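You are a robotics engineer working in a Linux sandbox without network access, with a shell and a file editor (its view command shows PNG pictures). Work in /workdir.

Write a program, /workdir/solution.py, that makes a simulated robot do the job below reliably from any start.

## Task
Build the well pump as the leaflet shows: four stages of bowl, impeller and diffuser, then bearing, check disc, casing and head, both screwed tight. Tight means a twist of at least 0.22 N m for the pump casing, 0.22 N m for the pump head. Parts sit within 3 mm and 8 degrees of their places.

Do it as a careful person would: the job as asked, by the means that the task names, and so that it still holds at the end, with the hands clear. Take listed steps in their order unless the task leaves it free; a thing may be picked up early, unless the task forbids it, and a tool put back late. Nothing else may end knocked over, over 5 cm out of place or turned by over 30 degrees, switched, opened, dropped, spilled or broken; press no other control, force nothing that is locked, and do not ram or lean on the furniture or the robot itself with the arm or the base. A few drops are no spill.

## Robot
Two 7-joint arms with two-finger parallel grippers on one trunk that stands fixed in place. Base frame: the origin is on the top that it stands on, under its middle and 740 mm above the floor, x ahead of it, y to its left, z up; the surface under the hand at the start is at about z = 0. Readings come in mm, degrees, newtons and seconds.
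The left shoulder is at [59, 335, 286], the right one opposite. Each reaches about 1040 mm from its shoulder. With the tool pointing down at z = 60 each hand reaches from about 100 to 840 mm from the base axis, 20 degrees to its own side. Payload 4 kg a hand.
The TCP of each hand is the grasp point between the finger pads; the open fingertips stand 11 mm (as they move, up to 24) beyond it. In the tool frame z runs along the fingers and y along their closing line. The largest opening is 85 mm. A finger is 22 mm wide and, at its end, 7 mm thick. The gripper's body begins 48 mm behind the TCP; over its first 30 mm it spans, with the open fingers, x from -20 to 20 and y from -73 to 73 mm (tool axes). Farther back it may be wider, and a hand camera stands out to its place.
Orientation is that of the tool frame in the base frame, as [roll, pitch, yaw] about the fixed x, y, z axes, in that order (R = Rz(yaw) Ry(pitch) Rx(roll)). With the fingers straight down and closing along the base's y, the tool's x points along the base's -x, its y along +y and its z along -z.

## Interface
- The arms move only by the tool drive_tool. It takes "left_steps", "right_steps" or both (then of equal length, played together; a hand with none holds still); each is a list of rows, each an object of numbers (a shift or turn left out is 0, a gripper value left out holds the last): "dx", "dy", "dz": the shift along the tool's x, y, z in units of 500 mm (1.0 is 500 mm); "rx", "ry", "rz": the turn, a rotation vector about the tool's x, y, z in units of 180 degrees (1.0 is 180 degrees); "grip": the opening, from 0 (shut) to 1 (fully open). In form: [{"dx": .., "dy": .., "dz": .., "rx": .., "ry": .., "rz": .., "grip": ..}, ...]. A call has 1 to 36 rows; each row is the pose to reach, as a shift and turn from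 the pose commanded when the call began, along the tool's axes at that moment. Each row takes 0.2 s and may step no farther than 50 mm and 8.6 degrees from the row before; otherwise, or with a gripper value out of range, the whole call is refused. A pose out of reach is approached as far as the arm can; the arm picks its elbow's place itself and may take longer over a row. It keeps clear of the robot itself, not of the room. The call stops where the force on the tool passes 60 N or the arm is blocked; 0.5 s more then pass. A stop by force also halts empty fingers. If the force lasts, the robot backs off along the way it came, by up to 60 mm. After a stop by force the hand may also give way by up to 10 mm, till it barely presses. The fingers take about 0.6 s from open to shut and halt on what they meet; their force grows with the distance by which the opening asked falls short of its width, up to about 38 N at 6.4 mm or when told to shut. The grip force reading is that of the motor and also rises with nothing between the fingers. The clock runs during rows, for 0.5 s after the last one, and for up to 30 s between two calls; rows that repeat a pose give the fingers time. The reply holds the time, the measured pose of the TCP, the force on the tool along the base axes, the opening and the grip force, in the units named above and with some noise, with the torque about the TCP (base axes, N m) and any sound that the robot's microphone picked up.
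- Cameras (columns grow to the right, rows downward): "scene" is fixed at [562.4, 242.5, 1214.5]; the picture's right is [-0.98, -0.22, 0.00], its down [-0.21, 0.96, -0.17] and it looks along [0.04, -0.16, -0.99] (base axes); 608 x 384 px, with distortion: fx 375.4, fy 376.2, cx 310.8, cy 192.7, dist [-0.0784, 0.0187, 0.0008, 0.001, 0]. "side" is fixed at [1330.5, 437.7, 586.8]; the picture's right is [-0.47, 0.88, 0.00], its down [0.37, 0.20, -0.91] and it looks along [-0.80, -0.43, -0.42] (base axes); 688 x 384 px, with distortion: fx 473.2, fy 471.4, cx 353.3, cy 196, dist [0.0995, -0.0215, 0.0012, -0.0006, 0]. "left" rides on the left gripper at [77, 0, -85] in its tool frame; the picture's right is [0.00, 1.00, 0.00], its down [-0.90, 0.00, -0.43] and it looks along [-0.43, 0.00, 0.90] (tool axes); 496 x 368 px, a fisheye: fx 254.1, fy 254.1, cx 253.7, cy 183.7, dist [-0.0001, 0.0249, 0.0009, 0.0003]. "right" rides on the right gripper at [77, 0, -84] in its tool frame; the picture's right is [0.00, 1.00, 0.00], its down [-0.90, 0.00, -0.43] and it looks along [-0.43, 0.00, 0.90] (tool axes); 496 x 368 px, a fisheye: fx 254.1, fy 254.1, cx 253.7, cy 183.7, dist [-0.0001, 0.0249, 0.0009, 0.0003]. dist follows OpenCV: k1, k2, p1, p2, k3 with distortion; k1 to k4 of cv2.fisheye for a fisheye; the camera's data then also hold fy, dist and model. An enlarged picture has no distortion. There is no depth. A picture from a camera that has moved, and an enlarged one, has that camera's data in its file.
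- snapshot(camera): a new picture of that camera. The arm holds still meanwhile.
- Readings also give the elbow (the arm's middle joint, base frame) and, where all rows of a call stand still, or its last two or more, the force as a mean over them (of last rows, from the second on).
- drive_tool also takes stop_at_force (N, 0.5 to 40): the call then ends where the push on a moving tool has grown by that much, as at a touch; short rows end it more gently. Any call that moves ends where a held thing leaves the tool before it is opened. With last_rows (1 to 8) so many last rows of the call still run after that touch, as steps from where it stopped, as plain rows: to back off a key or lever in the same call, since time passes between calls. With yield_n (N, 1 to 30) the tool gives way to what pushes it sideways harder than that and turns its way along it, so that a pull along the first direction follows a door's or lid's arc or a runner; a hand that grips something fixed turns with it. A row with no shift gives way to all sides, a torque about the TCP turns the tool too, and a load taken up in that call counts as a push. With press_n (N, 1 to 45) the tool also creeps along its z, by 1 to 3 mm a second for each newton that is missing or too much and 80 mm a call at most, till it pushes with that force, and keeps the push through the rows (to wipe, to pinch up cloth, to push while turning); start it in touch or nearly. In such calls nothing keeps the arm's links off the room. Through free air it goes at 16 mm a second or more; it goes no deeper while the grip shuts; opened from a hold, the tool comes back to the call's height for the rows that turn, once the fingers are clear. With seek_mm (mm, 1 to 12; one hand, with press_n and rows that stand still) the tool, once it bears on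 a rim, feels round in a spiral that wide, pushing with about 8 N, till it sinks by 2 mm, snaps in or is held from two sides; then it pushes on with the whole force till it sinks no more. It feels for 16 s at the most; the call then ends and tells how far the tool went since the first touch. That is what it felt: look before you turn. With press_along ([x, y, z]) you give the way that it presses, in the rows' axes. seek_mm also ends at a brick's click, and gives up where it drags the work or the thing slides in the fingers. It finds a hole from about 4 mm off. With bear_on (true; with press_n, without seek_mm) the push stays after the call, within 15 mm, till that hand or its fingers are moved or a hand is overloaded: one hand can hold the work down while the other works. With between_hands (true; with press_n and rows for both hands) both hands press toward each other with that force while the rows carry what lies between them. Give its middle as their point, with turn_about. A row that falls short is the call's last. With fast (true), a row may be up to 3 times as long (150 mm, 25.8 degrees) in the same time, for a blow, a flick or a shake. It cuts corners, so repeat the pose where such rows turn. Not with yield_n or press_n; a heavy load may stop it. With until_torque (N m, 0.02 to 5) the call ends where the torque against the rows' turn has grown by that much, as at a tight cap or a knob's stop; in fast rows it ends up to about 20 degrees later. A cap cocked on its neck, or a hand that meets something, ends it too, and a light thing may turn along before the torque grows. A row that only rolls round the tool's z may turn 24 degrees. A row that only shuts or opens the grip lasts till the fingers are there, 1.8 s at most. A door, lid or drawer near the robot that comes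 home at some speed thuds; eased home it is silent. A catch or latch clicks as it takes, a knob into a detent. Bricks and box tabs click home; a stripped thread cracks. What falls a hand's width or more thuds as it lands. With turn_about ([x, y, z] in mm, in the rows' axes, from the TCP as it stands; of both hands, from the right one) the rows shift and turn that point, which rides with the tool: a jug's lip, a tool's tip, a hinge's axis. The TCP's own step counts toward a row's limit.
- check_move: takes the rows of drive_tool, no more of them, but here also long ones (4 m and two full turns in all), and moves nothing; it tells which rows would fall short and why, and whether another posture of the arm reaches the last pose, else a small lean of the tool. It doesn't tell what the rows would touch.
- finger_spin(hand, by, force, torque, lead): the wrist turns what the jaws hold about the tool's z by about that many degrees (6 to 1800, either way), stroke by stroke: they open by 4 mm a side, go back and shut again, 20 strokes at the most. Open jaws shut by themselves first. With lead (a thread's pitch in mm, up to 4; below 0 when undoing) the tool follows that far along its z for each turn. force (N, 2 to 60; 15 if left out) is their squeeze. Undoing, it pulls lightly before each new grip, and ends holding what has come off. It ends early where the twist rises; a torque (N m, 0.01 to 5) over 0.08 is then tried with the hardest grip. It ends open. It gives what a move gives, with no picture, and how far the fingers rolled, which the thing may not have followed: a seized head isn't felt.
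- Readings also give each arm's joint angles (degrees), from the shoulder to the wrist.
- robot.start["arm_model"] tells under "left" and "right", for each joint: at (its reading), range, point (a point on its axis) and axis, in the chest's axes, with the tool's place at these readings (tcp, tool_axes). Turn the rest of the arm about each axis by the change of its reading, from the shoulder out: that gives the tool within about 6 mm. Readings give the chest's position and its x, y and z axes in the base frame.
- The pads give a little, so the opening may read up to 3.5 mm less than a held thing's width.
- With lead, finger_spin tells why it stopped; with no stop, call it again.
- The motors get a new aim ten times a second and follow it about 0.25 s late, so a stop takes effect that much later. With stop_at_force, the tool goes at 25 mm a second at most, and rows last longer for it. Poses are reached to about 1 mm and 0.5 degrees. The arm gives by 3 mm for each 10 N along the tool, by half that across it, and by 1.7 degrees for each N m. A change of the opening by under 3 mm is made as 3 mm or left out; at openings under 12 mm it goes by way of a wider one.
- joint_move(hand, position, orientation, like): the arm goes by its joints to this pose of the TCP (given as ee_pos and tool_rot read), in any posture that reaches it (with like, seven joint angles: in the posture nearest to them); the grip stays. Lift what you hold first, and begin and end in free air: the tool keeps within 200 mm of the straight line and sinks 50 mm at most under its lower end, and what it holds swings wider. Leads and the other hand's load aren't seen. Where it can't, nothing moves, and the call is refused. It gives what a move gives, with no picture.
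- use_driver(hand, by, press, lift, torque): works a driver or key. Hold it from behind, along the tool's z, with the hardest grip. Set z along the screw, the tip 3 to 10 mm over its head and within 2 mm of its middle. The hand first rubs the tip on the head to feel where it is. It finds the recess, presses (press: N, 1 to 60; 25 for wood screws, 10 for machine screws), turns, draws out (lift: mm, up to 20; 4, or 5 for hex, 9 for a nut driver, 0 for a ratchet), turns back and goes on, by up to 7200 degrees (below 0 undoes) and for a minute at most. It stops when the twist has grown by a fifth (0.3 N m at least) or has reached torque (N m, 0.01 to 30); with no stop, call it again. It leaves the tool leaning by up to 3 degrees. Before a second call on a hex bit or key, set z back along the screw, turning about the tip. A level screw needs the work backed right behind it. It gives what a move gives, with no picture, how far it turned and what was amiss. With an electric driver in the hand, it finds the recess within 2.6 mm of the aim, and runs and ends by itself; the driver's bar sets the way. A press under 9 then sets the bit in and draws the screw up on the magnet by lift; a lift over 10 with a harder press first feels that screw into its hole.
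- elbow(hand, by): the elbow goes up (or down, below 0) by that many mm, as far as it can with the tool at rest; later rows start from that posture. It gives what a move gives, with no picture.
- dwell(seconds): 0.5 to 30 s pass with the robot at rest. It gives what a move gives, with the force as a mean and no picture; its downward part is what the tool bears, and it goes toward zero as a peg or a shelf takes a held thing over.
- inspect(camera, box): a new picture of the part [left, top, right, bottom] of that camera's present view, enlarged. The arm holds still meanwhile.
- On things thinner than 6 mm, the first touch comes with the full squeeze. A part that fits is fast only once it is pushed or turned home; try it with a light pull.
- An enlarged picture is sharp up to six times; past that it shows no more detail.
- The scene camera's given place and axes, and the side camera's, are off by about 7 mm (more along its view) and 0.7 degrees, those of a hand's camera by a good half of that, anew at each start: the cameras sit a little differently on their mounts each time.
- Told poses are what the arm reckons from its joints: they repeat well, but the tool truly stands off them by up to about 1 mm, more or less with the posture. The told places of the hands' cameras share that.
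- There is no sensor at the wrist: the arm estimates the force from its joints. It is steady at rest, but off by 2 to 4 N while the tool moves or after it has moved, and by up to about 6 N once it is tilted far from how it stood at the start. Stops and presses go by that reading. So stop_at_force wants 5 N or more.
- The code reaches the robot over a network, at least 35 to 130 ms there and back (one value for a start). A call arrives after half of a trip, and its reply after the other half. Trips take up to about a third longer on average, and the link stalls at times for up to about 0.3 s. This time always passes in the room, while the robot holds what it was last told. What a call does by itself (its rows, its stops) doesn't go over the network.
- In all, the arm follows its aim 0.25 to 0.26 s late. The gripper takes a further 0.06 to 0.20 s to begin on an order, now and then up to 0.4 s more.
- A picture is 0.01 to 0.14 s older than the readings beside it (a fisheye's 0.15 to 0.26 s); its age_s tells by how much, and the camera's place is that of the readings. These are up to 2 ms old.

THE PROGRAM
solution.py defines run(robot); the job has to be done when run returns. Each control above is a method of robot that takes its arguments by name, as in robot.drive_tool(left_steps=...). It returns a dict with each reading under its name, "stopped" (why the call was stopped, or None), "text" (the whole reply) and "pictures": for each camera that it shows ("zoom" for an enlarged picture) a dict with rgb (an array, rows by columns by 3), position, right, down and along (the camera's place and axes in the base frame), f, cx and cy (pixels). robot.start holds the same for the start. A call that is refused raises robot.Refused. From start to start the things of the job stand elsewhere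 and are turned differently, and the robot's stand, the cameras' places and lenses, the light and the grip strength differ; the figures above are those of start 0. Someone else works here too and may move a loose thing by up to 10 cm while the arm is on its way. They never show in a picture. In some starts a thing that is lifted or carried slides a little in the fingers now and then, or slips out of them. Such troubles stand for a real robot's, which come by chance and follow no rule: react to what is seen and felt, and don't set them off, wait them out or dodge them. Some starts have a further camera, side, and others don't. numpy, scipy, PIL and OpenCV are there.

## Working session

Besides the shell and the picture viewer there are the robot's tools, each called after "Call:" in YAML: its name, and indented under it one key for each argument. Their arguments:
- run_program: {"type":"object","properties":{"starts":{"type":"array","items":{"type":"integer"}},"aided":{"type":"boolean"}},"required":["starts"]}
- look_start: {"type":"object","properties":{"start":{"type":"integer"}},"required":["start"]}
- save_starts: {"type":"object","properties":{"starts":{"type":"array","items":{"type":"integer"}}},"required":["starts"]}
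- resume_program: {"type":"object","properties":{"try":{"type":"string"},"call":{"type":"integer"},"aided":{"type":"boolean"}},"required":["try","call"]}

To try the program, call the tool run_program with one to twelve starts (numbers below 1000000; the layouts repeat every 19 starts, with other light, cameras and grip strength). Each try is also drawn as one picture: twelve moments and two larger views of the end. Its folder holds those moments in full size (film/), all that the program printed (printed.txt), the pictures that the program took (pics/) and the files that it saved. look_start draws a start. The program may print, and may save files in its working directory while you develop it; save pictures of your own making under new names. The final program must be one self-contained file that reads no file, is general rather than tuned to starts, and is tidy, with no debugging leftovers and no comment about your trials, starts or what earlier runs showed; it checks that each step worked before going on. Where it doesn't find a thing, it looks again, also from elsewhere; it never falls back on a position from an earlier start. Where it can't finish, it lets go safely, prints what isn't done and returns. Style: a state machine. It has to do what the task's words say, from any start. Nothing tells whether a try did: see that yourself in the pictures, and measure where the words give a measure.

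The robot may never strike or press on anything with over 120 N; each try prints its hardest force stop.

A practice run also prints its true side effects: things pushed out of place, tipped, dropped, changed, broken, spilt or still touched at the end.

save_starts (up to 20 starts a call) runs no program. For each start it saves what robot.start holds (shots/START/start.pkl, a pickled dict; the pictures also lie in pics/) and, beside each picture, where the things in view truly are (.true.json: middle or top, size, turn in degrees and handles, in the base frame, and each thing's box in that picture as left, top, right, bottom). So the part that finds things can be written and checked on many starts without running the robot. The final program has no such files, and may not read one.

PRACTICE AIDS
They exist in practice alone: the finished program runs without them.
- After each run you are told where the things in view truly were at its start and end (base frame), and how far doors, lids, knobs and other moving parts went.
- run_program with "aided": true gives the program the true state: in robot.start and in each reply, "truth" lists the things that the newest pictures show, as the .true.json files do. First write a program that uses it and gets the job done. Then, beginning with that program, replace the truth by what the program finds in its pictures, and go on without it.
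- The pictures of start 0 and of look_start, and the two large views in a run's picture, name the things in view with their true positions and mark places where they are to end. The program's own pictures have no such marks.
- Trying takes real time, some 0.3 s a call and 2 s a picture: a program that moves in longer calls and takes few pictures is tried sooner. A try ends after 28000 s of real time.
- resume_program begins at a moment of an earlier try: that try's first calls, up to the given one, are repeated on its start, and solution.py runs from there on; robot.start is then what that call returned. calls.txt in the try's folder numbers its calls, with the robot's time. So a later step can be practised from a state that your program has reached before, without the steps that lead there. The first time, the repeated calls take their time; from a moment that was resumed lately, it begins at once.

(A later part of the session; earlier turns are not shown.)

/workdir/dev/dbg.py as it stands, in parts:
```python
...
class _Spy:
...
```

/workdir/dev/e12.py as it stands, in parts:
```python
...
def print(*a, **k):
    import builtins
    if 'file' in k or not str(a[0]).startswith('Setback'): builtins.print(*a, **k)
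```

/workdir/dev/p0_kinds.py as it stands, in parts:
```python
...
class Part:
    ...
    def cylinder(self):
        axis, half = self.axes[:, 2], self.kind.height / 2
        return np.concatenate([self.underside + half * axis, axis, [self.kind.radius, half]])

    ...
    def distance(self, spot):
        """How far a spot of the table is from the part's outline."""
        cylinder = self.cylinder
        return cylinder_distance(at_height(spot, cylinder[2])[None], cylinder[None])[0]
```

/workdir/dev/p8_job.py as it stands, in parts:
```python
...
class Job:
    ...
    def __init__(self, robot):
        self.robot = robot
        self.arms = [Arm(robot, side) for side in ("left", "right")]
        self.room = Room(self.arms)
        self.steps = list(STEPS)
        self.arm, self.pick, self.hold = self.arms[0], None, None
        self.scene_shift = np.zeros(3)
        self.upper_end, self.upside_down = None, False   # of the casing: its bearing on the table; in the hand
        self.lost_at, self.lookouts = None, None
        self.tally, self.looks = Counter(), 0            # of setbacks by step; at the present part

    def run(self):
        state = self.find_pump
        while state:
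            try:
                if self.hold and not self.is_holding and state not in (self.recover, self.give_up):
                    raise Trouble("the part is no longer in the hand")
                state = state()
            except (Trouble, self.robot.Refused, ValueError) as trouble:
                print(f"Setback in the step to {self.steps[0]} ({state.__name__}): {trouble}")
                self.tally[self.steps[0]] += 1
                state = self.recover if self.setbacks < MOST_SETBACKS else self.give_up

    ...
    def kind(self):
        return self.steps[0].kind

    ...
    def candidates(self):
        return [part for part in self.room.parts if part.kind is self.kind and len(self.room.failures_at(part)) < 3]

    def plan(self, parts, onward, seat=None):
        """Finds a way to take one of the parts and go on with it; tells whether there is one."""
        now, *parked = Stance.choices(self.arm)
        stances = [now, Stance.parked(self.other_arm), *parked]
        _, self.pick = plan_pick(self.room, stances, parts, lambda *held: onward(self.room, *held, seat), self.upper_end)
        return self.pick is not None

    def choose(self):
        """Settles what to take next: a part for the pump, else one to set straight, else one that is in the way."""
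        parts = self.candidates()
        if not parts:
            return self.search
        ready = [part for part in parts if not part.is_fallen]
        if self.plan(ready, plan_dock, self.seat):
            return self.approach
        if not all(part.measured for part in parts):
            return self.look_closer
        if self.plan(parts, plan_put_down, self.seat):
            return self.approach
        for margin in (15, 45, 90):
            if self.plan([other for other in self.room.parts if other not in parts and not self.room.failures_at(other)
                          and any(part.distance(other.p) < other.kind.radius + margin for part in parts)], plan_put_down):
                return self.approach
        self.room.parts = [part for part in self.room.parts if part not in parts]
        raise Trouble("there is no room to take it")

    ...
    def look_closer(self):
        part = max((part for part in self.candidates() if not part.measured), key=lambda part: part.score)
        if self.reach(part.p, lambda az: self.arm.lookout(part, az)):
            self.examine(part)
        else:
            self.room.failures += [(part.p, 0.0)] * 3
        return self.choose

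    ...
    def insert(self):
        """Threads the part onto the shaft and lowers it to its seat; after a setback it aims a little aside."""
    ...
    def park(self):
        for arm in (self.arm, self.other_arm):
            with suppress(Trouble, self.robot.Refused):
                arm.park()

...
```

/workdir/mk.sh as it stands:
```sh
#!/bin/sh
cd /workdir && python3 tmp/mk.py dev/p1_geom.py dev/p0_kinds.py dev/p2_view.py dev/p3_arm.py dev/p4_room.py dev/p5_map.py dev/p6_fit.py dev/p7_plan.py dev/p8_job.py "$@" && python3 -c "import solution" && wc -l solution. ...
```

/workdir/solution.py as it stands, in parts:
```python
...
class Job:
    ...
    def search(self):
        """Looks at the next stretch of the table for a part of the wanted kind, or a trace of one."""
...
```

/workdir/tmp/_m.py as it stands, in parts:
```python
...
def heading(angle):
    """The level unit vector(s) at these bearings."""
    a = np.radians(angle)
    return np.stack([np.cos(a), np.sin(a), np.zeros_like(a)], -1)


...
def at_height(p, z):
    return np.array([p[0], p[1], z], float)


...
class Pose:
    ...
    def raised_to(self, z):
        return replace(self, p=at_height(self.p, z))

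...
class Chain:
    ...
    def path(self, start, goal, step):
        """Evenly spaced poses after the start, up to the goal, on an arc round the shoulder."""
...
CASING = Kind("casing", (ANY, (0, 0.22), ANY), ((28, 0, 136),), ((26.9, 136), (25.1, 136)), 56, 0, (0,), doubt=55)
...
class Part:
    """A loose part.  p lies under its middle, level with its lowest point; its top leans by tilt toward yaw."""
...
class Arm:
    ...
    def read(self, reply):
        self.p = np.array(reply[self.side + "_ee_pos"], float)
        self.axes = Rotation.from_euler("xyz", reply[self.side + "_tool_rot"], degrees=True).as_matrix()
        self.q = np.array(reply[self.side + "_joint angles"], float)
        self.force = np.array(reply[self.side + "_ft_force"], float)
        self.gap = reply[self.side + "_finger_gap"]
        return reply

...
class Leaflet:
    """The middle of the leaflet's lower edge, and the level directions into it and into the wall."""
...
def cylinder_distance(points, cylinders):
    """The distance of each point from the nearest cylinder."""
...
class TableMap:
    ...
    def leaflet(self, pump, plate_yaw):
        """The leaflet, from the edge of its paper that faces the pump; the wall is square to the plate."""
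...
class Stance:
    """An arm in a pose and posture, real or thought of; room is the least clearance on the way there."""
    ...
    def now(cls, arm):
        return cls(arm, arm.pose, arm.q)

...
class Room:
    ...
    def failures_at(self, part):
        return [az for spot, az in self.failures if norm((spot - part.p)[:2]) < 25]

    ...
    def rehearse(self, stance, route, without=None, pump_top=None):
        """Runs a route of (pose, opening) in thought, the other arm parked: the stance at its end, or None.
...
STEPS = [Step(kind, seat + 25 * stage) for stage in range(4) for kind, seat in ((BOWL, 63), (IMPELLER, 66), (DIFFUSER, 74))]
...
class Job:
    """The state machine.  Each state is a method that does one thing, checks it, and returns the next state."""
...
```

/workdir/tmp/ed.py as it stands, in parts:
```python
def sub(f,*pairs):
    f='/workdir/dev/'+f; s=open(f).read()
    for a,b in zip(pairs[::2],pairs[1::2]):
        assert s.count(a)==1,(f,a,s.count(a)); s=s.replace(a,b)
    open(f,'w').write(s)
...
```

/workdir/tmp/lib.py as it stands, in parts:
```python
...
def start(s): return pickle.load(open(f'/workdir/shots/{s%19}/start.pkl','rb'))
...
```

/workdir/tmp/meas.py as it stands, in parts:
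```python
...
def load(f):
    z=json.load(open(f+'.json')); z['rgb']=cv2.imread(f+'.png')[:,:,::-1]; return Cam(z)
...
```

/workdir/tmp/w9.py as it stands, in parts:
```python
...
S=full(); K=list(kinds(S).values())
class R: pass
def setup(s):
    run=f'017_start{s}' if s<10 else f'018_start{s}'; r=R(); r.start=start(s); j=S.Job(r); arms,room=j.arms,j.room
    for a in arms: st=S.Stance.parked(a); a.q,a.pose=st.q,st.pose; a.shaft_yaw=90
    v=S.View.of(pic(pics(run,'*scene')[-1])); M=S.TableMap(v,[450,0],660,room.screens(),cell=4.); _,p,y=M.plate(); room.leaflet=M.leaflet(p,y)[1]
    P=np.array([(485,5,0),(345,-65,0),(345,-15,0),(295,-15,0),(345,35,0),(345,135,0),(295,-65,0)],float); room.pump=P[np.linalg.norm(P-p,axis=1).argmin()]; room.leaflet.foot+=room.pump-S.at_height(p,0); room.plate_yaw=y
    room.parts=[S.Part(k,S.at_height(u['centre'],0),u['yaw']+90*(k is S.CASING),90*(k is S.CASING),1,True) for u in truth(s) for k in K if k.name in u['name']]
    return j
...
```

View /workdir/tmp/a.png

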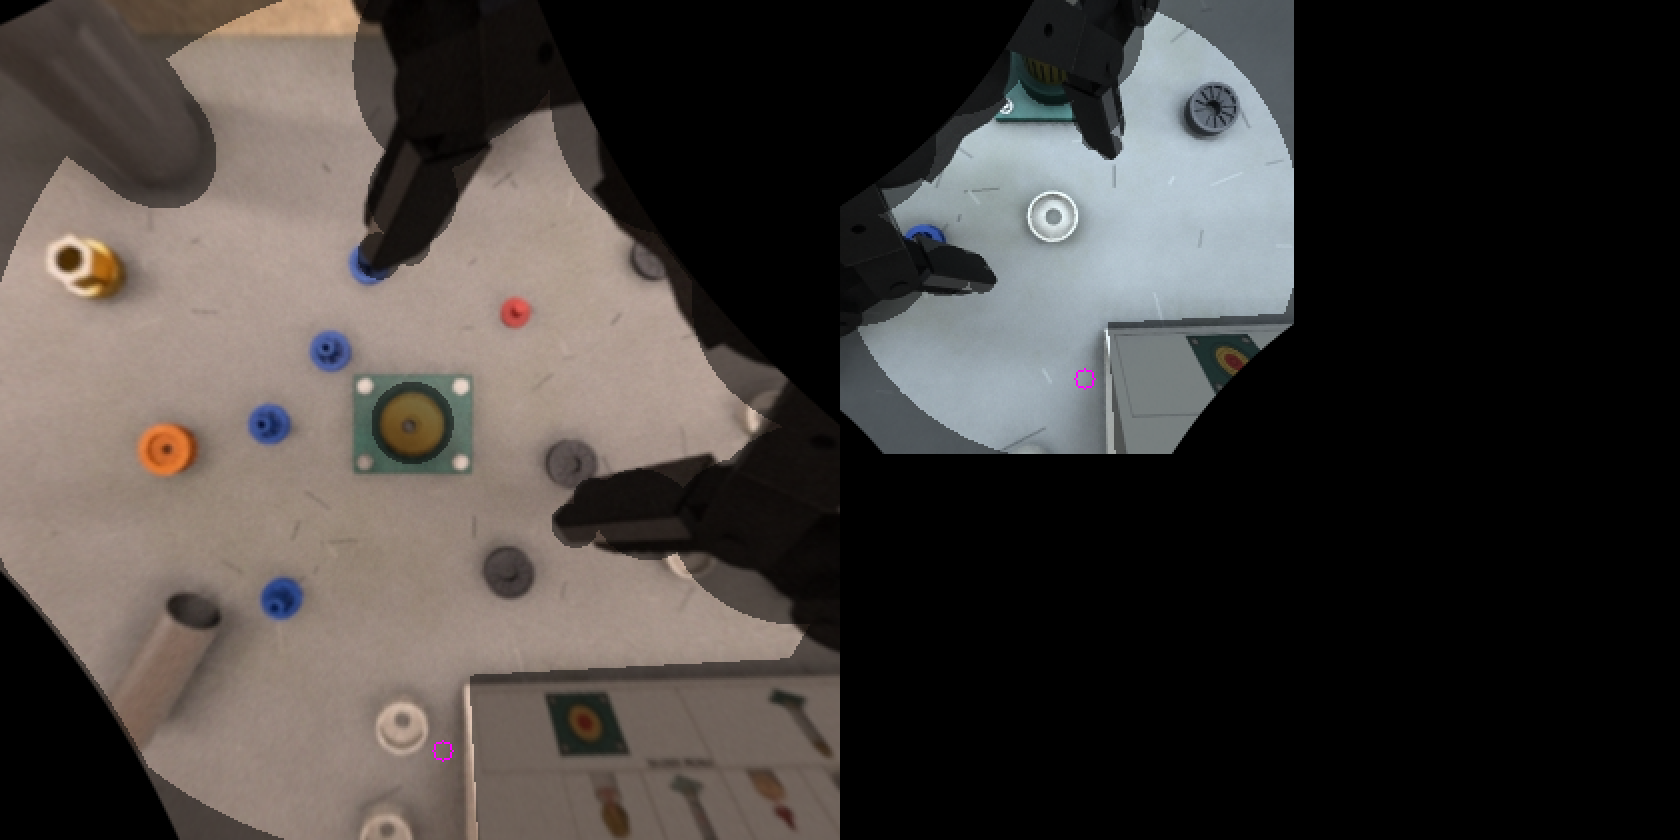

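```bash
cd /workdir && ./lg 038_start128 200 | sed -n '255,279p'; for r in runs/037_* runs/038_*; do echo "$r: $(grep -c '] put_down' $r/log.txt) $(grep 'pick .*casing' $r/log.txt | sed 's/.*casing//; s/cpu.*//' | tr '\n' '|')"; done
```

```text
[625 860s] feel -3.9 12 False F [ 0.7 -2.4 2.8] part [ -0.2 0.8 182.2]
[626 864s] feel -17.2 10 True F [-0.5 -1.6 3.2] part [ 0.1 0.3 174.2]
[626 864s] check 13 check disc r [340.1 -66.6 209.6] az 23 lean 30 gap 12.0
[628 865s] fit measure check disc [344.9 -63.6 174.5] d [0.6 0.1 0.4] t [-0. 0. -0.] share 0.65 []
[629 866s] choose 14 casing r [339.6 -67.6 288.8] az 23 lean 30 gap 23.7
[629 866s] pick right [ 540.8 -323.7 0. ] casing az -30 lean -10 up 80 cpu 0.4
[629 866s] approach 14 casing r [339.6 -67.6 288.8] az 23 lean 30 gap 23.7
[634 872s] posture casing [ 582.2 -314.8 0. ] -> [ 580.5 -306. 0. ] yaw 149 tilt 90 score 0.80 []
[634 872s] choose 14 casing r [ 507.4 -306. 218.5] az -30 lean 20 gap 85.1
[634 872s] pick right [ 580.5 -306. 0. ] casing az 149 lean -30 up 60 cpu 0.1
[634 872s] approach 14 casing r [ 507.4 -306. 218.5] az -30 lean 20 gap 85.1
[636 882s] grasp 14 casing r [ 577.7 -305.1 119.5] az 149 lean -30 gap 85.1
[643 892s] carry 14 casing r [ 578.1 -305. 347.8] az 149 lean -30 gap 55.7
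[645 896s] fit gauge casing [344.9 -63.6 276.9] d [ 0.7 0.5 -2. ] t [ 0. -0. -0.] share 0.71 []
[645 896s] insert 14 casing r [346.5 -68.3 349.4] az 103 lean 60 gap 55.7
[650 906s] feel -140.1 12 False F [ 0.1 -1.1 -2.1] part [-0.2 0.4 67.3]
[651 910s] feel -16.3 10 True F [-0.3 -1.3 -2. ] part [-0.4 0.5 54.9]
[651 910s] check 14 casing r [346. -68.7 127.3] az 103 lean 60 gap 55.7
[653 911s] fit measure casing [344.5 -63.8 55.1] d [ 0.1 -0.1 0.1] t [ 0. -0. -0.] share 0.55 []
[655 919s] feel 140.1 40 False F [-0.4 -0.1 -2.8] part [ 1. -0.1 194.8]
[656 920s] put_down 14 casing r [345.5 -68.4 349.8] az 103 lean 60 gap 55.7
[658 928s] feel -50.0 10 False F [ 1. -0.4 -2.1] part [-16.6 98.7 37.8]
[659 931s] feel -18.0 7 True F [ 0.1 -1.5 0.1] part [-16.3 98.4 29.1]
[661 935s] review 14 casing r [264.1 68.4 350.7] az 152 lean -30 gap 68.0
[663 940s] fit measure check disc [344. -63.4 174.7] d [ 0. 0.6 -0.3] t [-0. 0. 0.] share 0.78 []
runs/037_start100: 1  az 24 lean 0 up 90 | az 21 lean -10 up 80 | az 167 lean 60 up 60 | az -28 lean -10 up 80 |
runs/037_start102: 0  az 12 lean 0 up 90 |
runs/037_start107: 0  az 78 lean 0 up 90 |
runs/037_start108: 11 
runs/037_start109: 9 
runs/037_start110: 1  az 138 lean -20 up 70 | az -40 lean -30 up 60 | az 123 lean 60 up 60 | az 138 lean -30 up 60 |
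runs/037_start111: 1  az 6 lean -30 up 60 | az 8 lean -30 up 60 |
runs/037_start112: 0  az 84 lean -30 up 60 |
runs/037_start113: 1  az -66 lean -30 up 60 | az -59 lean -30 up 60 | az -78 lean 60 up 60 | az -66 lean -30 up 60 |
runs/037_start95: 1  az -12 lean 0 up 90 | az -12 lean -10 up 80 | az -10 lean -10 up 80 | az -10 lean -10 up 80 | az -10 lean -10 up 80 |
runs/037_start96: 1  az -0 lean -10 up 80 | az -1 lean -10 up 80 |
runs/037_start98: 1  az -24 lean 0 up 90 | az 158 lean -20 up 70 |
runs/038_start121: 1  az 12 lean -10 up 80 |
runs/038_start122: 0  az -66 lean -30 up 60 |
runs/038_start123: 1  az 42 lean 0 up 90 | az -136 lean -30 up 60 | az -66 lean -30 up 60 | az 189 lean 60 up 60 | az 174 lean -10 up 80 |
runs/038_start124: 1  az -48 lean -30 up 60 | az -51 lean -30 up 60 |
runs/038_start125: 0  az 36 lean -20 up 70 | az 30 lean -20 up 70 |
runs/038_start126: 0  az 78 lean 0 up 90 |
runs/038_start127: 5  az 60 lean 0 up 90 | az 67 lean -10 up 80 | az 167 lean 60 up 60 | az -28 lean -10 up 80 | az -28 lean -10 up 80 |
runs/038_start128: 3  az -30 lean -10 up 80 | az 149 lean -30 up 60 | az 167 lean 60 up 60 | az -28 lean -10 up 80 | az -81 lean 60 up 60 | az 53 lean -30 up 60 |
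runs/038_start129: 1  az -36 lean -30 up 60 | az -47 lean -30 up 60 | az 93 lean 60 up 60 | az 138 lean 0 up 90 |
runs/038_start130: 0  az 6 lean -30 up 60 | az 7 lean -30 up 60 |
runs/038_start131: 0  az 84 lean -30 up 60 |
runs/038_start132: 1  az -59 lean -30 up 60 | az -79 lean 60 up 60 | az -64 lean -30 up 60 |
```

```bash
cd /workdir && for r in runs/037_* runs/038_*; do echo "$r: $(grep '   pick ' $r/log.txt | grep -v casing | grep -v 'lean 30 up 30' | sed 's/.*pick//; s/cpu.*//; s/  */ /g' | tr '\n' '|' | cut -c1-420)"; done
```

```text
runs/037_start100:  right [ 178.3 -329.4 0. ] head az 150 lean 38 up 38 |
runs/037_start102:  right [357.6 340.2 0. ] diffuser az 126 lean 38 up 38 | right [198.7 -37.8 0. ] impeller az 65 lean 0 up 0 | left [200.9 351.4 0. ] diffuser az -126 lean 38 up 38 |
runs/037_start107:  right [225.2 238.2 0. ] diffuser az 59 lean 46 up 46 | right [ 155.1 -273.5 0. ] bearing az 196 lean 38 up 38 | right [507.7 -65.9 0. ] check disc az 76 lean 38 up 38 |
runs/037_start108:  right [266.8 210.8 0. ] bowl az 69 lean 38 up 38 |
runs/037_start109:  left [ 275.4 -151.6 0. ] impeller az -66 lean 15 up 15 |
runs/037_start110:  left [150. 436.1 0. ] diffuser az -85 lean 38 up 38 | left [211. 16.1 0. ] check disc az -139 lean 0 up 0 |
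runs/037_start111:  right [948.6 -30.1 0. ] bowl az 19 lean 46 up 46 | left [629.4 15. 0. ] bowl az -89 lean 58 up -122 |
runs/037_start112:  left [ 335. -243.3 0. ] impeller az -124 lean 38 up 38 | left [ 789.9 -185.8 0. ] diffuser az -35 lean 46 up 46 | right [ 893.3 -104.8 0. ] bowl az 15 lean 38 up 38 | left [287.3 109.7 0. ] impeller az -119 lean 46 up 46 |
runs/037_start113:  left [ 326.7 -235.2 0. ] impeller az -125 lean 46 up 46 |
runs/037_start95:  left [831.4 -63.9 0. ] bowl az -27 lean 38 up 38 |
runs/037_start96:  left [ 219.2 -259.6 0. ] impeller az -60 lean 46 up 46 | right [296.8 230.1 0. ] diffuser az 82 lean 46 up 46 |
runs/037_start98:  right [419.7 -17.3 0. ] impeller az 56 lean 38 up 38 |
runs/038_start121:  right [195.5 -39.9 0. ] impeller az 5 lean 15 up 15 | left [192.9 -32.6 0. ] impeller az -70 lean 15 up 15 | left [201.4 346.4 0. ] diffuser az -128 lean 38 up 38 |
runs/038_start122:  right [184.6 272.9 0. ] bowl az 93 lean 46 up 46 |
runs/038_start123:  left [190.1 327.7 0. ] bowl az -136 lean 38 up 38 |
runs/038_start124:  right [181.3 265.7 0. ] diffuser az 94 lean 46 up 46 | right [ 308.9 -312.9 0. ] check disc az 34 lean -10 up -10 |
runs/038_start125: 
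runs/038_start126:  right [ 157.1 -276.2 0. ] bearing az 194 lean 38 up 38 | right [509. -65.5 0. ] check disc az 91 lean 38 up 38 |
runs/038_start127:  right [264.1 209. 0. ] bowl az 69 lean 38 up 38 | left [424. -0.1 0. ] diffuser az 18 lean -30 up 150 |
runs/038_start128:  right [649.8 -74.2 0. ] bowl az -97 lean -10 up -10 | right [757.1 -88.6 0. ] bowl az 184 lean -10 up -10 |
runs/038_start129:  left [149.5 436. 0. ] diffuser az -85 lean 38 up 38 |
runs/038_start130:  right [947.1 -31.6 0. ] bowl az 19 lean 46 up 46 | left [261.9 137.2 0. ] impeller az -119 lean 46 up 46 |
runs/038_start131:  left [ 327.4 -240.8 0. ] impeller az -65 lean 46 up 46 | right [ 891.8 -109.7 0. ] bowl az 15 lean 38 up 38 | left [ 791.1 -184.2 0. ] diffuser az -35 lean 46 up 46 |
runs/038_start132: 
```

```bash
cd /workdir && cat tmp/ed.py && cp -r dev dev_038 && cat > tmp/e_1.py <<'E'
import sys; sys.path.insert(0,'/workdir/tmp')
from ed import *
sub('p0_kinds.py','''        return cylinder_distance(at_height(spot, cylinder[2])[None], cylinder[None])[0]
''','''        return cylinder_distance(at_height(spot, cylinder[2])[None], cylinder[None])[0]

    def gap_to(self, other):
        return min(self.distance(other.p) - other.kind.radius, other.distance(self.p) - self.kind.radius)
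''')
sub('p8_job.py','''    def plan(self, parts, onward, seat=None):''','''    def neighbours(self, margin=90):
        """The other parts that lie within the margin of a wanted one."""
        parts = self.candidates()
        return [other for other in self.room.parts if other not in parts and not self.room.failures_at(other)
                and any(part.gap_to(other) < margin for part in parts)]

    def plan(self, parts, onward, seat=None):''',
'''        for margin in (15, 45, 90):
            if self.plan([other for other in self.room.parts if other not in parts and not self.room.failures_at(other)
                          and any(part.distance(other.p) < other.kind.radius + margin for part in parts)], plan_put_down):
                return self.approach
''','''        if not all(other.measured for other in self.neighbours()):
            return self.look_closer
        if any(self.plan(self.neighbours(margin), plan_put_down) for margin in (15, 45, 90)):
            return self.approach
''',
'''        part = max((part for part in self.candidates() if not part.measured), key=lambda part: part.score)
''','''        """Measures a wanted part, else a neighbour of one, that has only been seen from afar."""
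        parts = sorted(self.candidates(), key=lambda part: -part.score) + self.neighbours()
        part = next(part for part in parts if not part.measured)
''',
'''        self.robot = robot
        self.arms''','''        self.robot, self.troubles = robot, (Trouble, robot.Refused, ValueError)
        self.arms''',
'except (Trouble, self.robot.Refused, ValueError) as trouble:','except self.troubles as trouble:')
s=open('/workdir/dev/p8_job.py').read().replace('suppress(Trouble, self.robot.Refused)','suppress(*self.troubles)'); open('/workdir/dev/p8_job.py','w').write(s)
E
python3 tmp/e_1.py && ./mk.sh dev/dbg.py && diff dev_038/p8_job.py dev/p8_job.py; cat runs/038_start128/calls.txt | sed -n '455,466p'
```

```text
def sub(f,*pairs):
    f='/workdir/dev/'+f; s=open(f).read()
    for a,b in zip(pairs[::2],pairs[1::2]):
        assert s.count(a)==1,(f,a,s.count(a)); s=s.replace(a,b)
    open(f,'w').write(s)
def cut(f,a,b,new):
    f='/workdir/dev/'+f; s=open(f).read(); i=s.index(a); j=s.index(b,i) if b else len(s); open(f,'w').write(s[:i]+new+s[j:])
1844 solution.py
26c26
<         self.robot = robot
---
>         self.robot, self.troubles = robot, (Trouble, robot.Refused, ValueError)
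43c43
<             except (Trouble, self.robot.Refused, ValueError) as trouble:
---
>             except self.troubles as trouble:
209a210,215
>     def neighbours(self, margin=90):
>         """The other parts that lie within the margin of a wanted one."""
>         parts = self.candidates()
>         return [other for other in self.room.parts if other not in parts and not self.room.failures_at(other)
>                 and any(part.gap_to(other) < margin for part in parts)]
> 
229,232c235,238
<         for margin in (15, 45, 90):
<             if self.plan([other for other in self.room.parts if other not in parts and not self.room.failures_at(other)
<                           and any(part.distance(other.p) < other.kind.radius + margin for part in parts)], plan_put_down):
<                 return self.approach
---
>         if not all(other.measured for other in self.neighbours()):
>             return self.look_closer
>         if any(self.plan(self.neighbours(margin), plan_put_down) for margin in (15, 45, 90)):
>             return self.approach
257c263,265
<         part = max((part for part in self.candidates() if not part.measured), key=lambda part: part.score)
---
>         """Measures a wanted part, else a neighbour of one, that has only been seen from afar."""
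>         parts = sorted(self.candidates(), key=lambda part: -part.score) + self.neighbours()
>         part = next(part for part in parts if not part.measured)
514c522
<             with suppress(Trouble, self.robot.Refused):
---
>             with suppress(*self.troubles):
519c527
<         with suppress(Trouble, self.robot.Refused):
---
>         with suppress(*self.troubles):
523c531
<         with suppress(Trouble, self.robot.Refused):
---
>         with suppress(*self.troubles):
455 609.5 s drive_tool
456 609.5 s inspect
457 611.3 s drive_tool
458 620.4 s drive_tool
459 621.1 s drive_tool
460 621.9 s drive_tool
461 622.6 s drive_tool
462 622.7 s snapshot
463 622.9 s inspect
464 634.7 s dwell
465 635.5 s drive_tool
466 637.3 s drive_tool
```

Call:
run_program:
  starts: [128]

```text
start 128: the program ran to its end; ended at 1018 s after 588 calls; force stops 0; side effects: none; picture: runs/039_start128/film.png
truly, at the start (base frame, mm): pump bowl middle [458.0, -75.0, 7.0], turned -30.0 degrees; pump impeller middle [272.0, -149.0, 12.0], turned -95.0 degrees; pump diffuser middle [174.0, 180.0, 7.0], turned 150.0 degrees; pump bowl middle [471.0, 212.0, 7.0], turned 65.0 degrees; pump impeller middle [183.0, -110.0, 12.0], turned -55.0 degrees; pump diffuser middle [495.0, 323.0, 7.0], turned -18.0 degrees; pump bowl middle [644.0, -82.0, 7.0], turned 65.0 degrees; pump impeller middle [346.0, -210.0, 12.0], turned -131.0 degrees; pump diffuser middle [494.0, 32.0, 7.0], turned 155.0 degrees; pump bowl middle [336.0, 292.0, 7.0], turned 180.0 degrees; pump impeller middle [522.0, -197.0, 12.0], turned 158.0 degrees; pump diffuser middle [385.0, 95.0, 7.0], turned 67.0 degrees; top bearing middle [371.0, -309.0, 9.0], turned -145.0 degrees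; check disc middle [232.0, 39.0, 13.0], turned 101.0 degrees; pump casing middle [581.0, -306.0, 28.0], turned -31.0 degrees; pump head middle [194.0, -383.0, 20.0], turned 26.0 degrees
truly, at the end (base frame, mm): pump bowl middle [345.0, -65.0, 70.0], turned -39.0 degrees; pump impeller middle [345.0, -65.0, 128.0], turned -90.0 degrees; pump diffuser middle [346.0, -65.0, 156.0], turned 136.0 degrees; pump bowl middle [345.0, -65.0, 95.0], turned 70.0 degrees; pump impeller middle [345.0, -65.0, 78.0], turned -30.0 degrees; pump diffuser middle [345.0, -65.0, 106.0], turned -102.0 degrees; pump bowl middle [345.0, -64.0, 144.0], turned 81.0 degrees; pump impeller middle [345.0, -65.0, 103.0], turned -91.0 degrees; pump diffuser middle [345.0, -65.0, 81.0], turned 143.0 degrees; pump bowl middle [345.0, -64.0, 120.0], turned -136.0 degrees; pump impeller middle [345.0, -65.0, 153.0], turned -151.0 degrees; pump diffuser middle [345.0, -64.0, 131.0], turned 89.0 degrees; top bearing middle [345.0, -64.0, 171.0], turned -177.0 degrees; check disc middle [345.0, -65.0, 187.0], turned -30.0 degrees; pump casing middle [345.0, -65.0, 123.0], turned -64.0 degrees; pump head middle [345.0, -65.0, 203.0], turned 4.0 degrees
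Setback in the step to put on the casing (grasp): stopped in row 9 (right hand): the held thing left the tool; the commanded pose is now the measured one
The pump is built and screwed tight.
```

```bash
cd /workdir && cat dev/e11.py dev/e12.py | head -70; grep -n ' cal ' runs/038_start128/log.txt | cut -c1-400
```

```text
def run(robot):
    _J[0] = j = Job(_Spy(robot)); robot = j.robot; rng = np.random.default_rng(int(abs(robot.start['left_ee_pos'][0]) * 10))
    j.find_pump(); j.calibrate(); j.survey()
    def things():
        return robot.snapshot(camera='scene')['truth']
    K = [BOWL, IMPELLER, DIFFUSER, DISC, HEAD, BEARING, CASING]
    for n in range(30):
        kind = [BOWL, IMPELLER, DIFFUSER, DISC, HEAD, BEARING, BOWL, DIFFUSER, IMPELLER, CASING][n % 10]
        if not any(p.kind is kind for p in j.room.parts): continue
        j.steps = [(kind, 100)]; j.misses = 0; st = j.choose
        try:
            while st.__name__ not in ('carry', 'search'): st = st()
            if st.__name__ == 'search': continue
            arm = j.arm; h = j.hold
            _, part = plan_put_down(j.room, Stance.now(arm), h, 100)
            goal = h.aloft(h.on_table(part.p, part.yaw))
            if kind is CASING: goal = replace(goal, lean=goal.lean + rng.uniform(0, 80))
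            poses = arm.chain.path(arm.pose, goal, 45)[:34]; k = max(len(poses) - 3, 0)
            rows = []
            for i, pose in enumerate(poses + [goal]):
                nb = [*(arm.pose.axes.T @ (pose.p - arm.pose.p) / 500), *(turn_of(arm.pose.axes.T @ pose.axes) / 180)]
                rows.append(dict(zip(("dx", "dy", "dz", "rx", "ry", "rz"), map(float, nb)), grip=1.0 if i >= k else 0.0))
            arm.read(robot.drive_tool(**{arm.side + '_steps': rows})); arm.adopt(); j.hold = None
            robot.dwell(seconds=3); at = arm.p.copy()
            known = [p.p for p in j.room.parts if p.kind is kind] + _odd
            j.go_if_clear(arm.over(at, 420, arm.radial(at), 30), 85); v = arm.look(); T = list(_last['truth']) + things()
            c = [t for t in T if kind.name in t['name'] and all(norm((np.array(t['centre']) - q)[:2]) > 25 for q in known)]
            if not c: _log('DROP', kind.name, 'lost'); continue
            t = min(c, key=lambda t: norm((np.array(t['centre']) - at)[:2])); p = np.array(t['centre'])
            _log('DROP', kind.name, t['centre'], t['yaw'], t['tilt'], 'dist', round(norm((p - at)[:2])))
            j.look_round()
            if j.go_if_clear(arm.over(p, 240, arm.radial(p), 30), 85):
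                j.look_round(); v = arm.look(p, 50 if kind is not CASING else 100); _keep('drop', v, kind=kind.name, t=t)
            j.room.parts = [q for q in j.room.parts if norm((q.p - p)[:2]) > 30]
            if t['tilt'] < 5 or kind is CASING and abs(t['tilt'] - 90) < 5: j.room.parts.append(Part(kind, at_height(p, 0), t['yaw'], 0.5))
            else: _odd.append(p); j.room.parts.append(Part(replace(HEAD, name='odd', height=40), at_height(p, 0), 0, 0.5))
        except Exception as e:
            _log('EXC', repr(e)[:100]); j.hold = None
            try: j.arm.adopt(); j.arm.grip(85); j.arm.park()
            except Exception: pass
    for a in j.arms: a.park()
    j.survey()
_odd = []
_done = set(); _rng = []
_carry = Job.carry
def _c2(self):
    arm, step = self.arm, self.steps[0]
    if not _rng: _rng.append(np.random.default_rng(int(abs(arm.mount[0]) * 1e5)))
    rng = _rng[0]
    if step in _done: return _carry(self)
    _done.add(step)
    _, az = plan_dock(self.room, Stance.now(arm), self.hold, self.seat)
    if az is None or rng.random() < (0.5 if step.kind in (BOWL, IMPELLER, DIFFUSER) else 0): return _carry(self)
    poses = arm.chain.path(arm.pose, self.hold.upright(arm.pump, self.hold.carry, az), 45.0)[:33]
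    k = rng.integers(len(poses)); poses = (poses + [poses[-1]] * 2)[:k + 3]; rows = []
    for i, pose in enumerate(poses):
        nb = [*(arm.pose.axes.T @ (pose.p - arm.pose.p) / 500), *(turn_of(arm.pose.axes.T @ pose.axes) / 180)]
        rows.append(dict(zip(("dx", "dy", "dz", "rx", "ry", "rz"), map(float, nb)), grip=(self.hold.width + 14) / 85 if i >= k else 0.0))
    arm.read(self.robot.drive_tool(**{arm.side + '_steps': rows})); arm.adopt()
    _log('DROP', step.kind.name, arm.p - arm.pump)
    raise Trouble('T')
_c2.__name__ = 'carry'; Job.carry = _c2
def print(*a, **k):
    import builtins
    if 'file' in k or not str(a[0]).startswith('Setback'): builtins.print(*a, **k)
5:[21 47s]    cal ([2.68, -1.92, 0.13, -0.24, 0.13, -0.07], [343.43, -64.07, 0.0], np.float64(89.76)) ([-2.03, 5.04, 5.72, -0.36, 0.31, -0.04], [344.44, -63.9, 0.0], np.float64(89.79)) Leaflet(foot=array([598.7, 216.3,   0. ]), back=array([1. , 0.1, 0. ]), wall=array([ 1., -0.,  0.]))
```

```bash
cd /workdir && cat > dev/e13.py <<'E'
def run(robot):
    st = dict(_pk.load(open('/workdir/shots/14/start.pkl', 'rb')) if False else robot.start)
    class W:
        Refused = robot.Refused
        def __getattr__(s, k): return getattr(robot, k)
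    w = W(); pics = {s: robot.snapshot(camera=s)['pictures'][s] for s in ('left', 'right')}
    st['pictures'] = pics; w.start = st
    _J[0] = j = Job(_Spy(w)); room = j.room
    for a, m, p in zip(j.arms, ([2.68, -1.92, 0.13, -0.24, 0.13, -0.07], [-2.03, 5.04, 5.72, -0.36, 0.31, -0.04]), ([343.43, -64.07, 0], [344.44, -63.9, 0])):
        a.mount, a.pump, a.shaft_yaw = np.array(m), np.array(p, float), 89.8
    room.pump, room.plate_yaw, room.built = j.arms[0].pump, 89.8, 138
    room.leaflet = Leaflet(np.array([598.7, 216.3, 0]), heading(2.8), heading(-0.2))
    j.steps = STEPS[9:11]
    room.parts.append(Part(CASING, np.array([654.0, -31, 0]), 0.0, 90, 0.32))
    j.find_pump = j.survey
    j.run()
E
./mk.sh dev/dbg.py dev/e13.py
```

```text
1862 solution.py
```

Call:
resume_program:
  try: "038_start128"
  call: 457

```text
start 128: the program ran to its end; ended at 721 s after 84 calls; force stops 0; side effects: none; picture: runs/040_start128/film.png
truly, at the start (base frame, mm): pump bowl middle [458.0, -75.0, 7.0], turned -30.0 degrees; pump impeller middle [272.0, -149.0, 12.0], turned -95.0 degrees; pump diffuser middle [174.0, 180.0, 7.0], turned 150.0 degrees; pump bowl middle [471.0, 212.0, 7.0], turned 65.0 degrees; pump impeller middle [183.0, -110.0, 12.0], turned -55.0 degrees; pump diffuser middle [495.0, 323.0, 7.0], turned -18.0 degrees; pump bowl middle [644.0, -82.0, 7.0], turned 65.0 degrees; pump impeller middle [346.0, -210.0, 12.0], turned -131.0 degrees; pump diffuser middle [494.0, 32.0, 7.0], turned 155.0 degrees; pump bowl middle [336.0, 292.0, 7.0], turned 180.0 degrees; pump impeller middle [522.0, -197.0, 12.0], turned 158.0 degrees; pump diffuser middle [385.0, 95.0, 7.0], turned 67.0 degrees; top bearing middle [371.0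, -309.0, 9.0], turned -145.0 degrees; check disc middle [232.0, 39.0, 13.0], turned 101.0 degrees; pump casing middle [581.0, -306.0, 28.0], turned -31.0 degrees; pump head middle [194.0, -383.0, 20.0], turned 26.0 degrees
truly, at the end (base frame, mm): pump bowl middle [345.0, -65.0, 145.0], turned 103.0 degrees; pump impeller middle [345.0, -65.0, 128.0], turned -91.0 degrees; pump diffuser middle [174.0, 180.0, 7.0], turned 150.0 degrees; pump bowl middle [345.0, -65.0, 70.0], turned 57.0 degrees; pump impeller middle [345.0, -65.0, 78.0], turned -31.0 degrees; pump diffuser middle [345.0, -65.0, 106.0], turned -102.0 degrees; pump bowl middle [345.0, -65.0, 120.0], turned -118.0 degrees; pump impeller middle [345.0, -65.0, 103.0], turned -90.0 degrees; pump diffuser middle [345.0, -65.0, 81.0], turned 132.0 degrees; pump bowl middle [345.0, -65.0, 95.0], turned -136.0 degrees; pump impeller middle [345.0, -65.0, 153.0], turned -150.0 degrees; pump diffuser middle [345.0, -65.0, 131.0], turned 3.0 degrees; top bearing middle [371.0, -309.0, 9.0], turned -145.0 degrees; check disc middle [232.0, 39.0, 13.0], turned 101.0 degrees; pump casing middle [581.0, -306.0, 28.0], turned -31.0 degrees; pump head middle [194.0, -383.0, 20.0], turned 26.0 degrees
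The pump is built and screwed tight.
```

```bash
cd /workdir && ./lg 040_start128 190 | head -24
```

```text
[0 0s] survey 16 bowl l [341.5 -61.2 283.8] az -54 lean 30 gap 62.1
[11 616s] parts [('casi', 654, -31), ('diff', 173, 186), ('bowl', 752, -77), ('impe', 517, -199), ('bear', 371, -307), ('head', 193, -381), ('casi', 569, -329), ('chec', 232, 47)]
[11 616s] choose 16 bowl l [294. 328.8 358.7] az 0 lean 25 gap 62.1
[11 616s] look_closer 16 bowl l [294. 328.8 358.7] az 0 lean 25 gap 62.1
[17 630s] posture bowl [757.8 -88.6 0. ] -> [756.8 -88.7 0. ] yaw 0 tilt 0 score 0.90 []
[17 630s] choose 16 bowl r [734.4 -87.2 143.9] az 20 lean 30 gap 84.8
[17 630s] pick right [756.8 -88.7 0. ] bowl az 49 lean 46 up 46 cpu 4.6
[17 630s] approach 16 bowl r [734.4 -87.2 143.9] az 20 lean 30 gap 84.8
[20 645s] grasp 16 bowl r [748.8 -96.5 118.4] az 49 lean 46 gap 84.8
[27 654s] carry 16 bowl r [749.3 -96.8 252.4] az 49 lean 46 gap 49.9
[29 658s] fit gauge bowl [343.3 -63.4 227.5] d [ 1.2 0.5 -0.1] t [ 0. -0. -0.] share 0.84 []
[29 658s] insert 16 bowl r [346.5 -74.9 251.8] az 103 lean 46 gap 49.9
[34 664s] feel -37.0 12 False F [-0.5 -1.8 1. ] part [ -0.9 -0.1 144. ]
[35 667s] feel -16.0 10 True F [-1.3 -1.5 1.5] part [ -0.4 0. 137.7]
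[35 667s] check 16 bowl r [347.3 -75.4 162. ] az 103 lean 46 gap 49.9
[37 668s] fit measure bowl [344. -64.2 137.8] d [-0.2 0.5 0.2] t [ 0. -0. -0.] share 0.85 []
[38 669s] choose 17 impeller r [347.2 -75.5 277.1] az 103 lean 46 gap 62.1
[38 669s] pick right [ 517.3 -199.2 0. ] impeller az 16 lean 30 up 30 cpu 0.0
[38 669s] approach 17 impeller r [347.2 -75.5 277.1] az 103 lean 46 gap 62.1
[44 676s] posture impeller [ 521.4 -195.9 0. ] -> [ 521.8 -196.2 0. ] yaw 0 tilt 0 score 0.98 []
[44 676s] grasp 17 impeller r [ 512.4 -200.9 120.9] az 16 lean 30 gap 85.1
[48 684s] carry 17 impeller r [ 516.7 -197.7 264.3] az 16 lean 30 gap 16.0
[50 687s] fit gauge impeller [344.6 -62. 227.5] d [ 1.1 0.6 -0.4] t [-0. 0. 0.] share 0.79 []
[52 689s] fit gauge impeller [345.1 -63.3 228.8] d [-0.3 -0.1 0.2] t [ 0. 0. -0.] share 0.80 []
```

```bash
cd /workdir && cat > tmp/z21.py <<'E'
import sys,time; sys.path.insert(0,'/workdir/tmp')
from w9 import *
for pos,yaw in (((654,-31),0),((672,-33),174),((665,-60),30),((690,-120),90)):
    j=setup(14); room=j.room; room.leaflet.foot=np.array([598.7,216.3,0])
    room.parts=[p for p in room.parts if p.kind.name in('casing','head','bearing')]
    j.steps=S.STEPS[9:]; room.built=138
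    room.parts+=[S.Part(S.BOWL,np.array([756,-89,0.]),0,0,1,True),S.Part(S.CASING,np.array([*pos,0.]),yaw,90,0.32)]
    def clear(pose,gap=85):
        st=S.Stance.now(j.arm); level=max(pose.p[2],st.pose.p[2],270)
        return bool(room.rehearse(st,[(g,gap) for g in (st.pose.raised_to(level),pose.raised_to(level),pose)]))
    j.go_if_clear=clear
    for a in j.arms: a.settle=lambda:None
    j.examine=lambda part:(print('  examine',part.kind.name,part.p),room.parts.remove(part))
    s=j.choose; out=[]
    while s.__name__!='approach':
        out.append(s.__name__); s=s()
    print(pos,out,j.pick.part.kind.name,j.pick.lean)
E
python3 tmp/z21.py
```

```text
Traceback (most recent call last):
  File "/workdir/tmp/z21.py", line 4, in <module>
    j=setup(14); room=j.room; room.leaflet.foot=np.array([598.7,216.3,0])
  File "/workdir/tmp/w9.py", line 6, in setup
    run=f'017_start{s}' if s<10 else f'018_start{s}'; r=R(); r.start=start(s); j=S.Job(r); arms,room=j.arms,j.room
                                                                                 ~~~~~^^^
  File "/workdir/tmp/_m.py", line 1248, in __init__
    self.robot, self.troubles = robot, (Trouble, robot.Refused, ValueError)
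                                                 ^^^^^^^^^^^^^
AttributeError: 'R' object has no attribute 'Refused'
```

```bash
cd /workdir && sed -i 's/^class R: pass/class R: Refused=KeyError/' tmp/w9.py && python3 tmp/z21.py
```

```text
(654, -31) ['choose'] bowl 46
  examine casing [672. -33.   0.]
(672, -33) ['choose', 'look_closer', 'choose'] bowl 38
  examine casing [665. -60.   0.]
(665, -60) ['choose', 'look_closer', 'choose'] bowl 38
(690, -120) ['choose'] bowl -10
```

```bash
cd /workdir && ./mk.sh && python3 - <<'E'
import ast,re,collections
src=open('solution.py').read(); t=ast.parse(src)
words=collections.Counter(re.findall(r'[A-Za-z_]\w*',src))
names=set()
for n in ast.walk(t):
    if isinstance(n,(ast.FunctionDef,ast.ClassDef)): names.add(n.name)
    if isinstance(n,ast.Name) and isinstance(n.ctx,ast.Store): names.add(n.id)
    if isinstance(n,ast.Attribute) and isinstance(n.ctx,ast.Store): names.add(n.attr)
    if isinstance(n,ast.arg): names.add(n.arg)
    if isinstance(n,ast.alias): names.add(n.asname or n.name)
print('used once:',[n for n in names if words[n]<2])
print('long:',[(i+1,len(l)) for i,l in enumerate(src.split('\n')) if len(l)>120])
print('io:',re.findall(r'.*(?:open\(|pickle|truth|import os|print\().*',src))
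print('words:',[l.strip() for l in src.split('\n') if re.search(r'(#|""").*\b(trial|start \d|run \d|layout|seed|debug|earlier|observed|TODO)',l,re.I)])
print('blank runs:',len(re.findall(r'\n{4,}',src)))
E
python3 -m pyflakes solution.py 2>&1 | head
```

```text
1760 solution.py
used once: ['__str__']
long: [(517, 121), (553, 127), (626, 127), (636, 122), (774, 130), (829, 125), (836, 121), (1031, 121), (1049, 126), (1159, 125), (1162, 127), (1173, 123), (1177, 126), (1212, 127), (1234, 124), (1236, 122), (1322, 125), (1440, 121), (1603, 134), (1661, 124)]
io: ['                print(f"Setback in the step to {self.steps[0]} ({state.__name__}): {trouble}")', '        print("The pump is built and screwed tight.")', '        print("Not done: " + "; ".join(map(str, self.steps)) + ".")']
words: []
blank runs: 1
python3.13: No module named pyflakes
```

```bash
cd /workdir && cp solution.py tmp/before_wrap.py && awk 'length>120{print NR": "$0}' solution.py; grep -n -B3 -A1 'the room$' solution.py | head
```

```text
517:         local, close = (cv2.resize(cv2.medianBlur(filled[::5, ::5].copy(), size), self.shown.shape) for size in (21, 11))
553:             score = self.match(mask(yaw), size, *(lambda x, y, f=f: f(c * x + s * y, c * y - s * x) for f in (inside, around)))
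626:         score = self.match(mask, r + 30, lambda x, y: np.hypot(x, y) < r, lambda x, y: between(np.hypot(x, y), r + 15, r + 28))
636:         return self.match_turned(lambda yaw: green, 110, lambda x, y: (outside(x, y, 60, 50) < 0) & (np.hypot(x, y) > 32),
774:         return fit_outlines(lambda x: [(view, placed(outline, *frame(x)))], first, np.zeros(5), np.array(spread), (1.0, 0.7, 0.5))
829:         edges += [(point, np.cross(UP, normal)) for z in (low, high) for point, normal in circle(radius, z, int(2 * radius))]
836:     solid = np.array([upright((0, 0), radius, high - low) + low * np.eye(8)[2] for radius, low, high in part.kind.shape])
1031:         """Brings the list of loose parts up to date with a picture, looking hard for a missing kind; returns its map."""
1049:         others = self.cylinders() + [upright(self.pump, 78, 11)] + [upright(arm.chain.shoulder, 90, 340) for arm in self.arms]
1159:         return [(Hold.on(kind, lean), lean, None) for lean in ((60, 70, 80) if kind is CASING else (30, 38, 46, 15, 0, -10))]
1162:     ways = [(58, -1), (-30, 1), (46, -1), (-20, 1), (66, -1), (-40, 1), (30, -1), (0, 1), (0, -1), (20, 1), (-15, -1), (40, 1)]
1173:                    + 20 * max(0.6 - part.score, 0) + (12 if room.leaflet and room.leaflet.distance(shoulder) < 250 else 0))
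1177:                 picks.append((awkward + tried + abs(turned) / 30 + 2 * rank, Pick(stance, part, hold, radial + turned, lean)))
1212:         after = room.rehearse(stance, [(hold.aloft(down), hold.width), (down, hold.opening), (hold.aloft(down), hold.opening)])
1234: STEPS = [Step(kind, seat + 25 * stage) for stage in range(4) for kind, seat in ((BOWL, 63), (IMPELLER, 66), (DIFFUSER, 74))]
1236: STEPS += [Step(BEARING, 163), DISC_STEP, Step(CASING, 61), Step(CASING, 61, True), Step(HEAD, 189), Step(HEAD, 189, True)]
1322:             if any(self.go_if_clear(pose_at(arm.radial(spot) + turned), gap) for turned in (0, 30, -30, 60, -60, 100, -100)):
1440:         _, self.pick = plan_pick(self.room, stances, parts, lambda *held: onward(self.room, *held, seat), self.upper_end)
1603:         p, _, share = fit_round(view, kind, p, turn(arm.pose.az * UP), shifts, (2, 2, 1 if kind is DISC else 20, 0.05, 0.05), arm.gap)
1661:         if self.hold.docks and self.height < SHAFT_TOP + 20 and self.arm.feel((SHAFT_TOP + 20 - self.height) * UP, 40, 5.0):
456-
457-
458-
459:# ---------------------------------------------------------------- the room
460-
```

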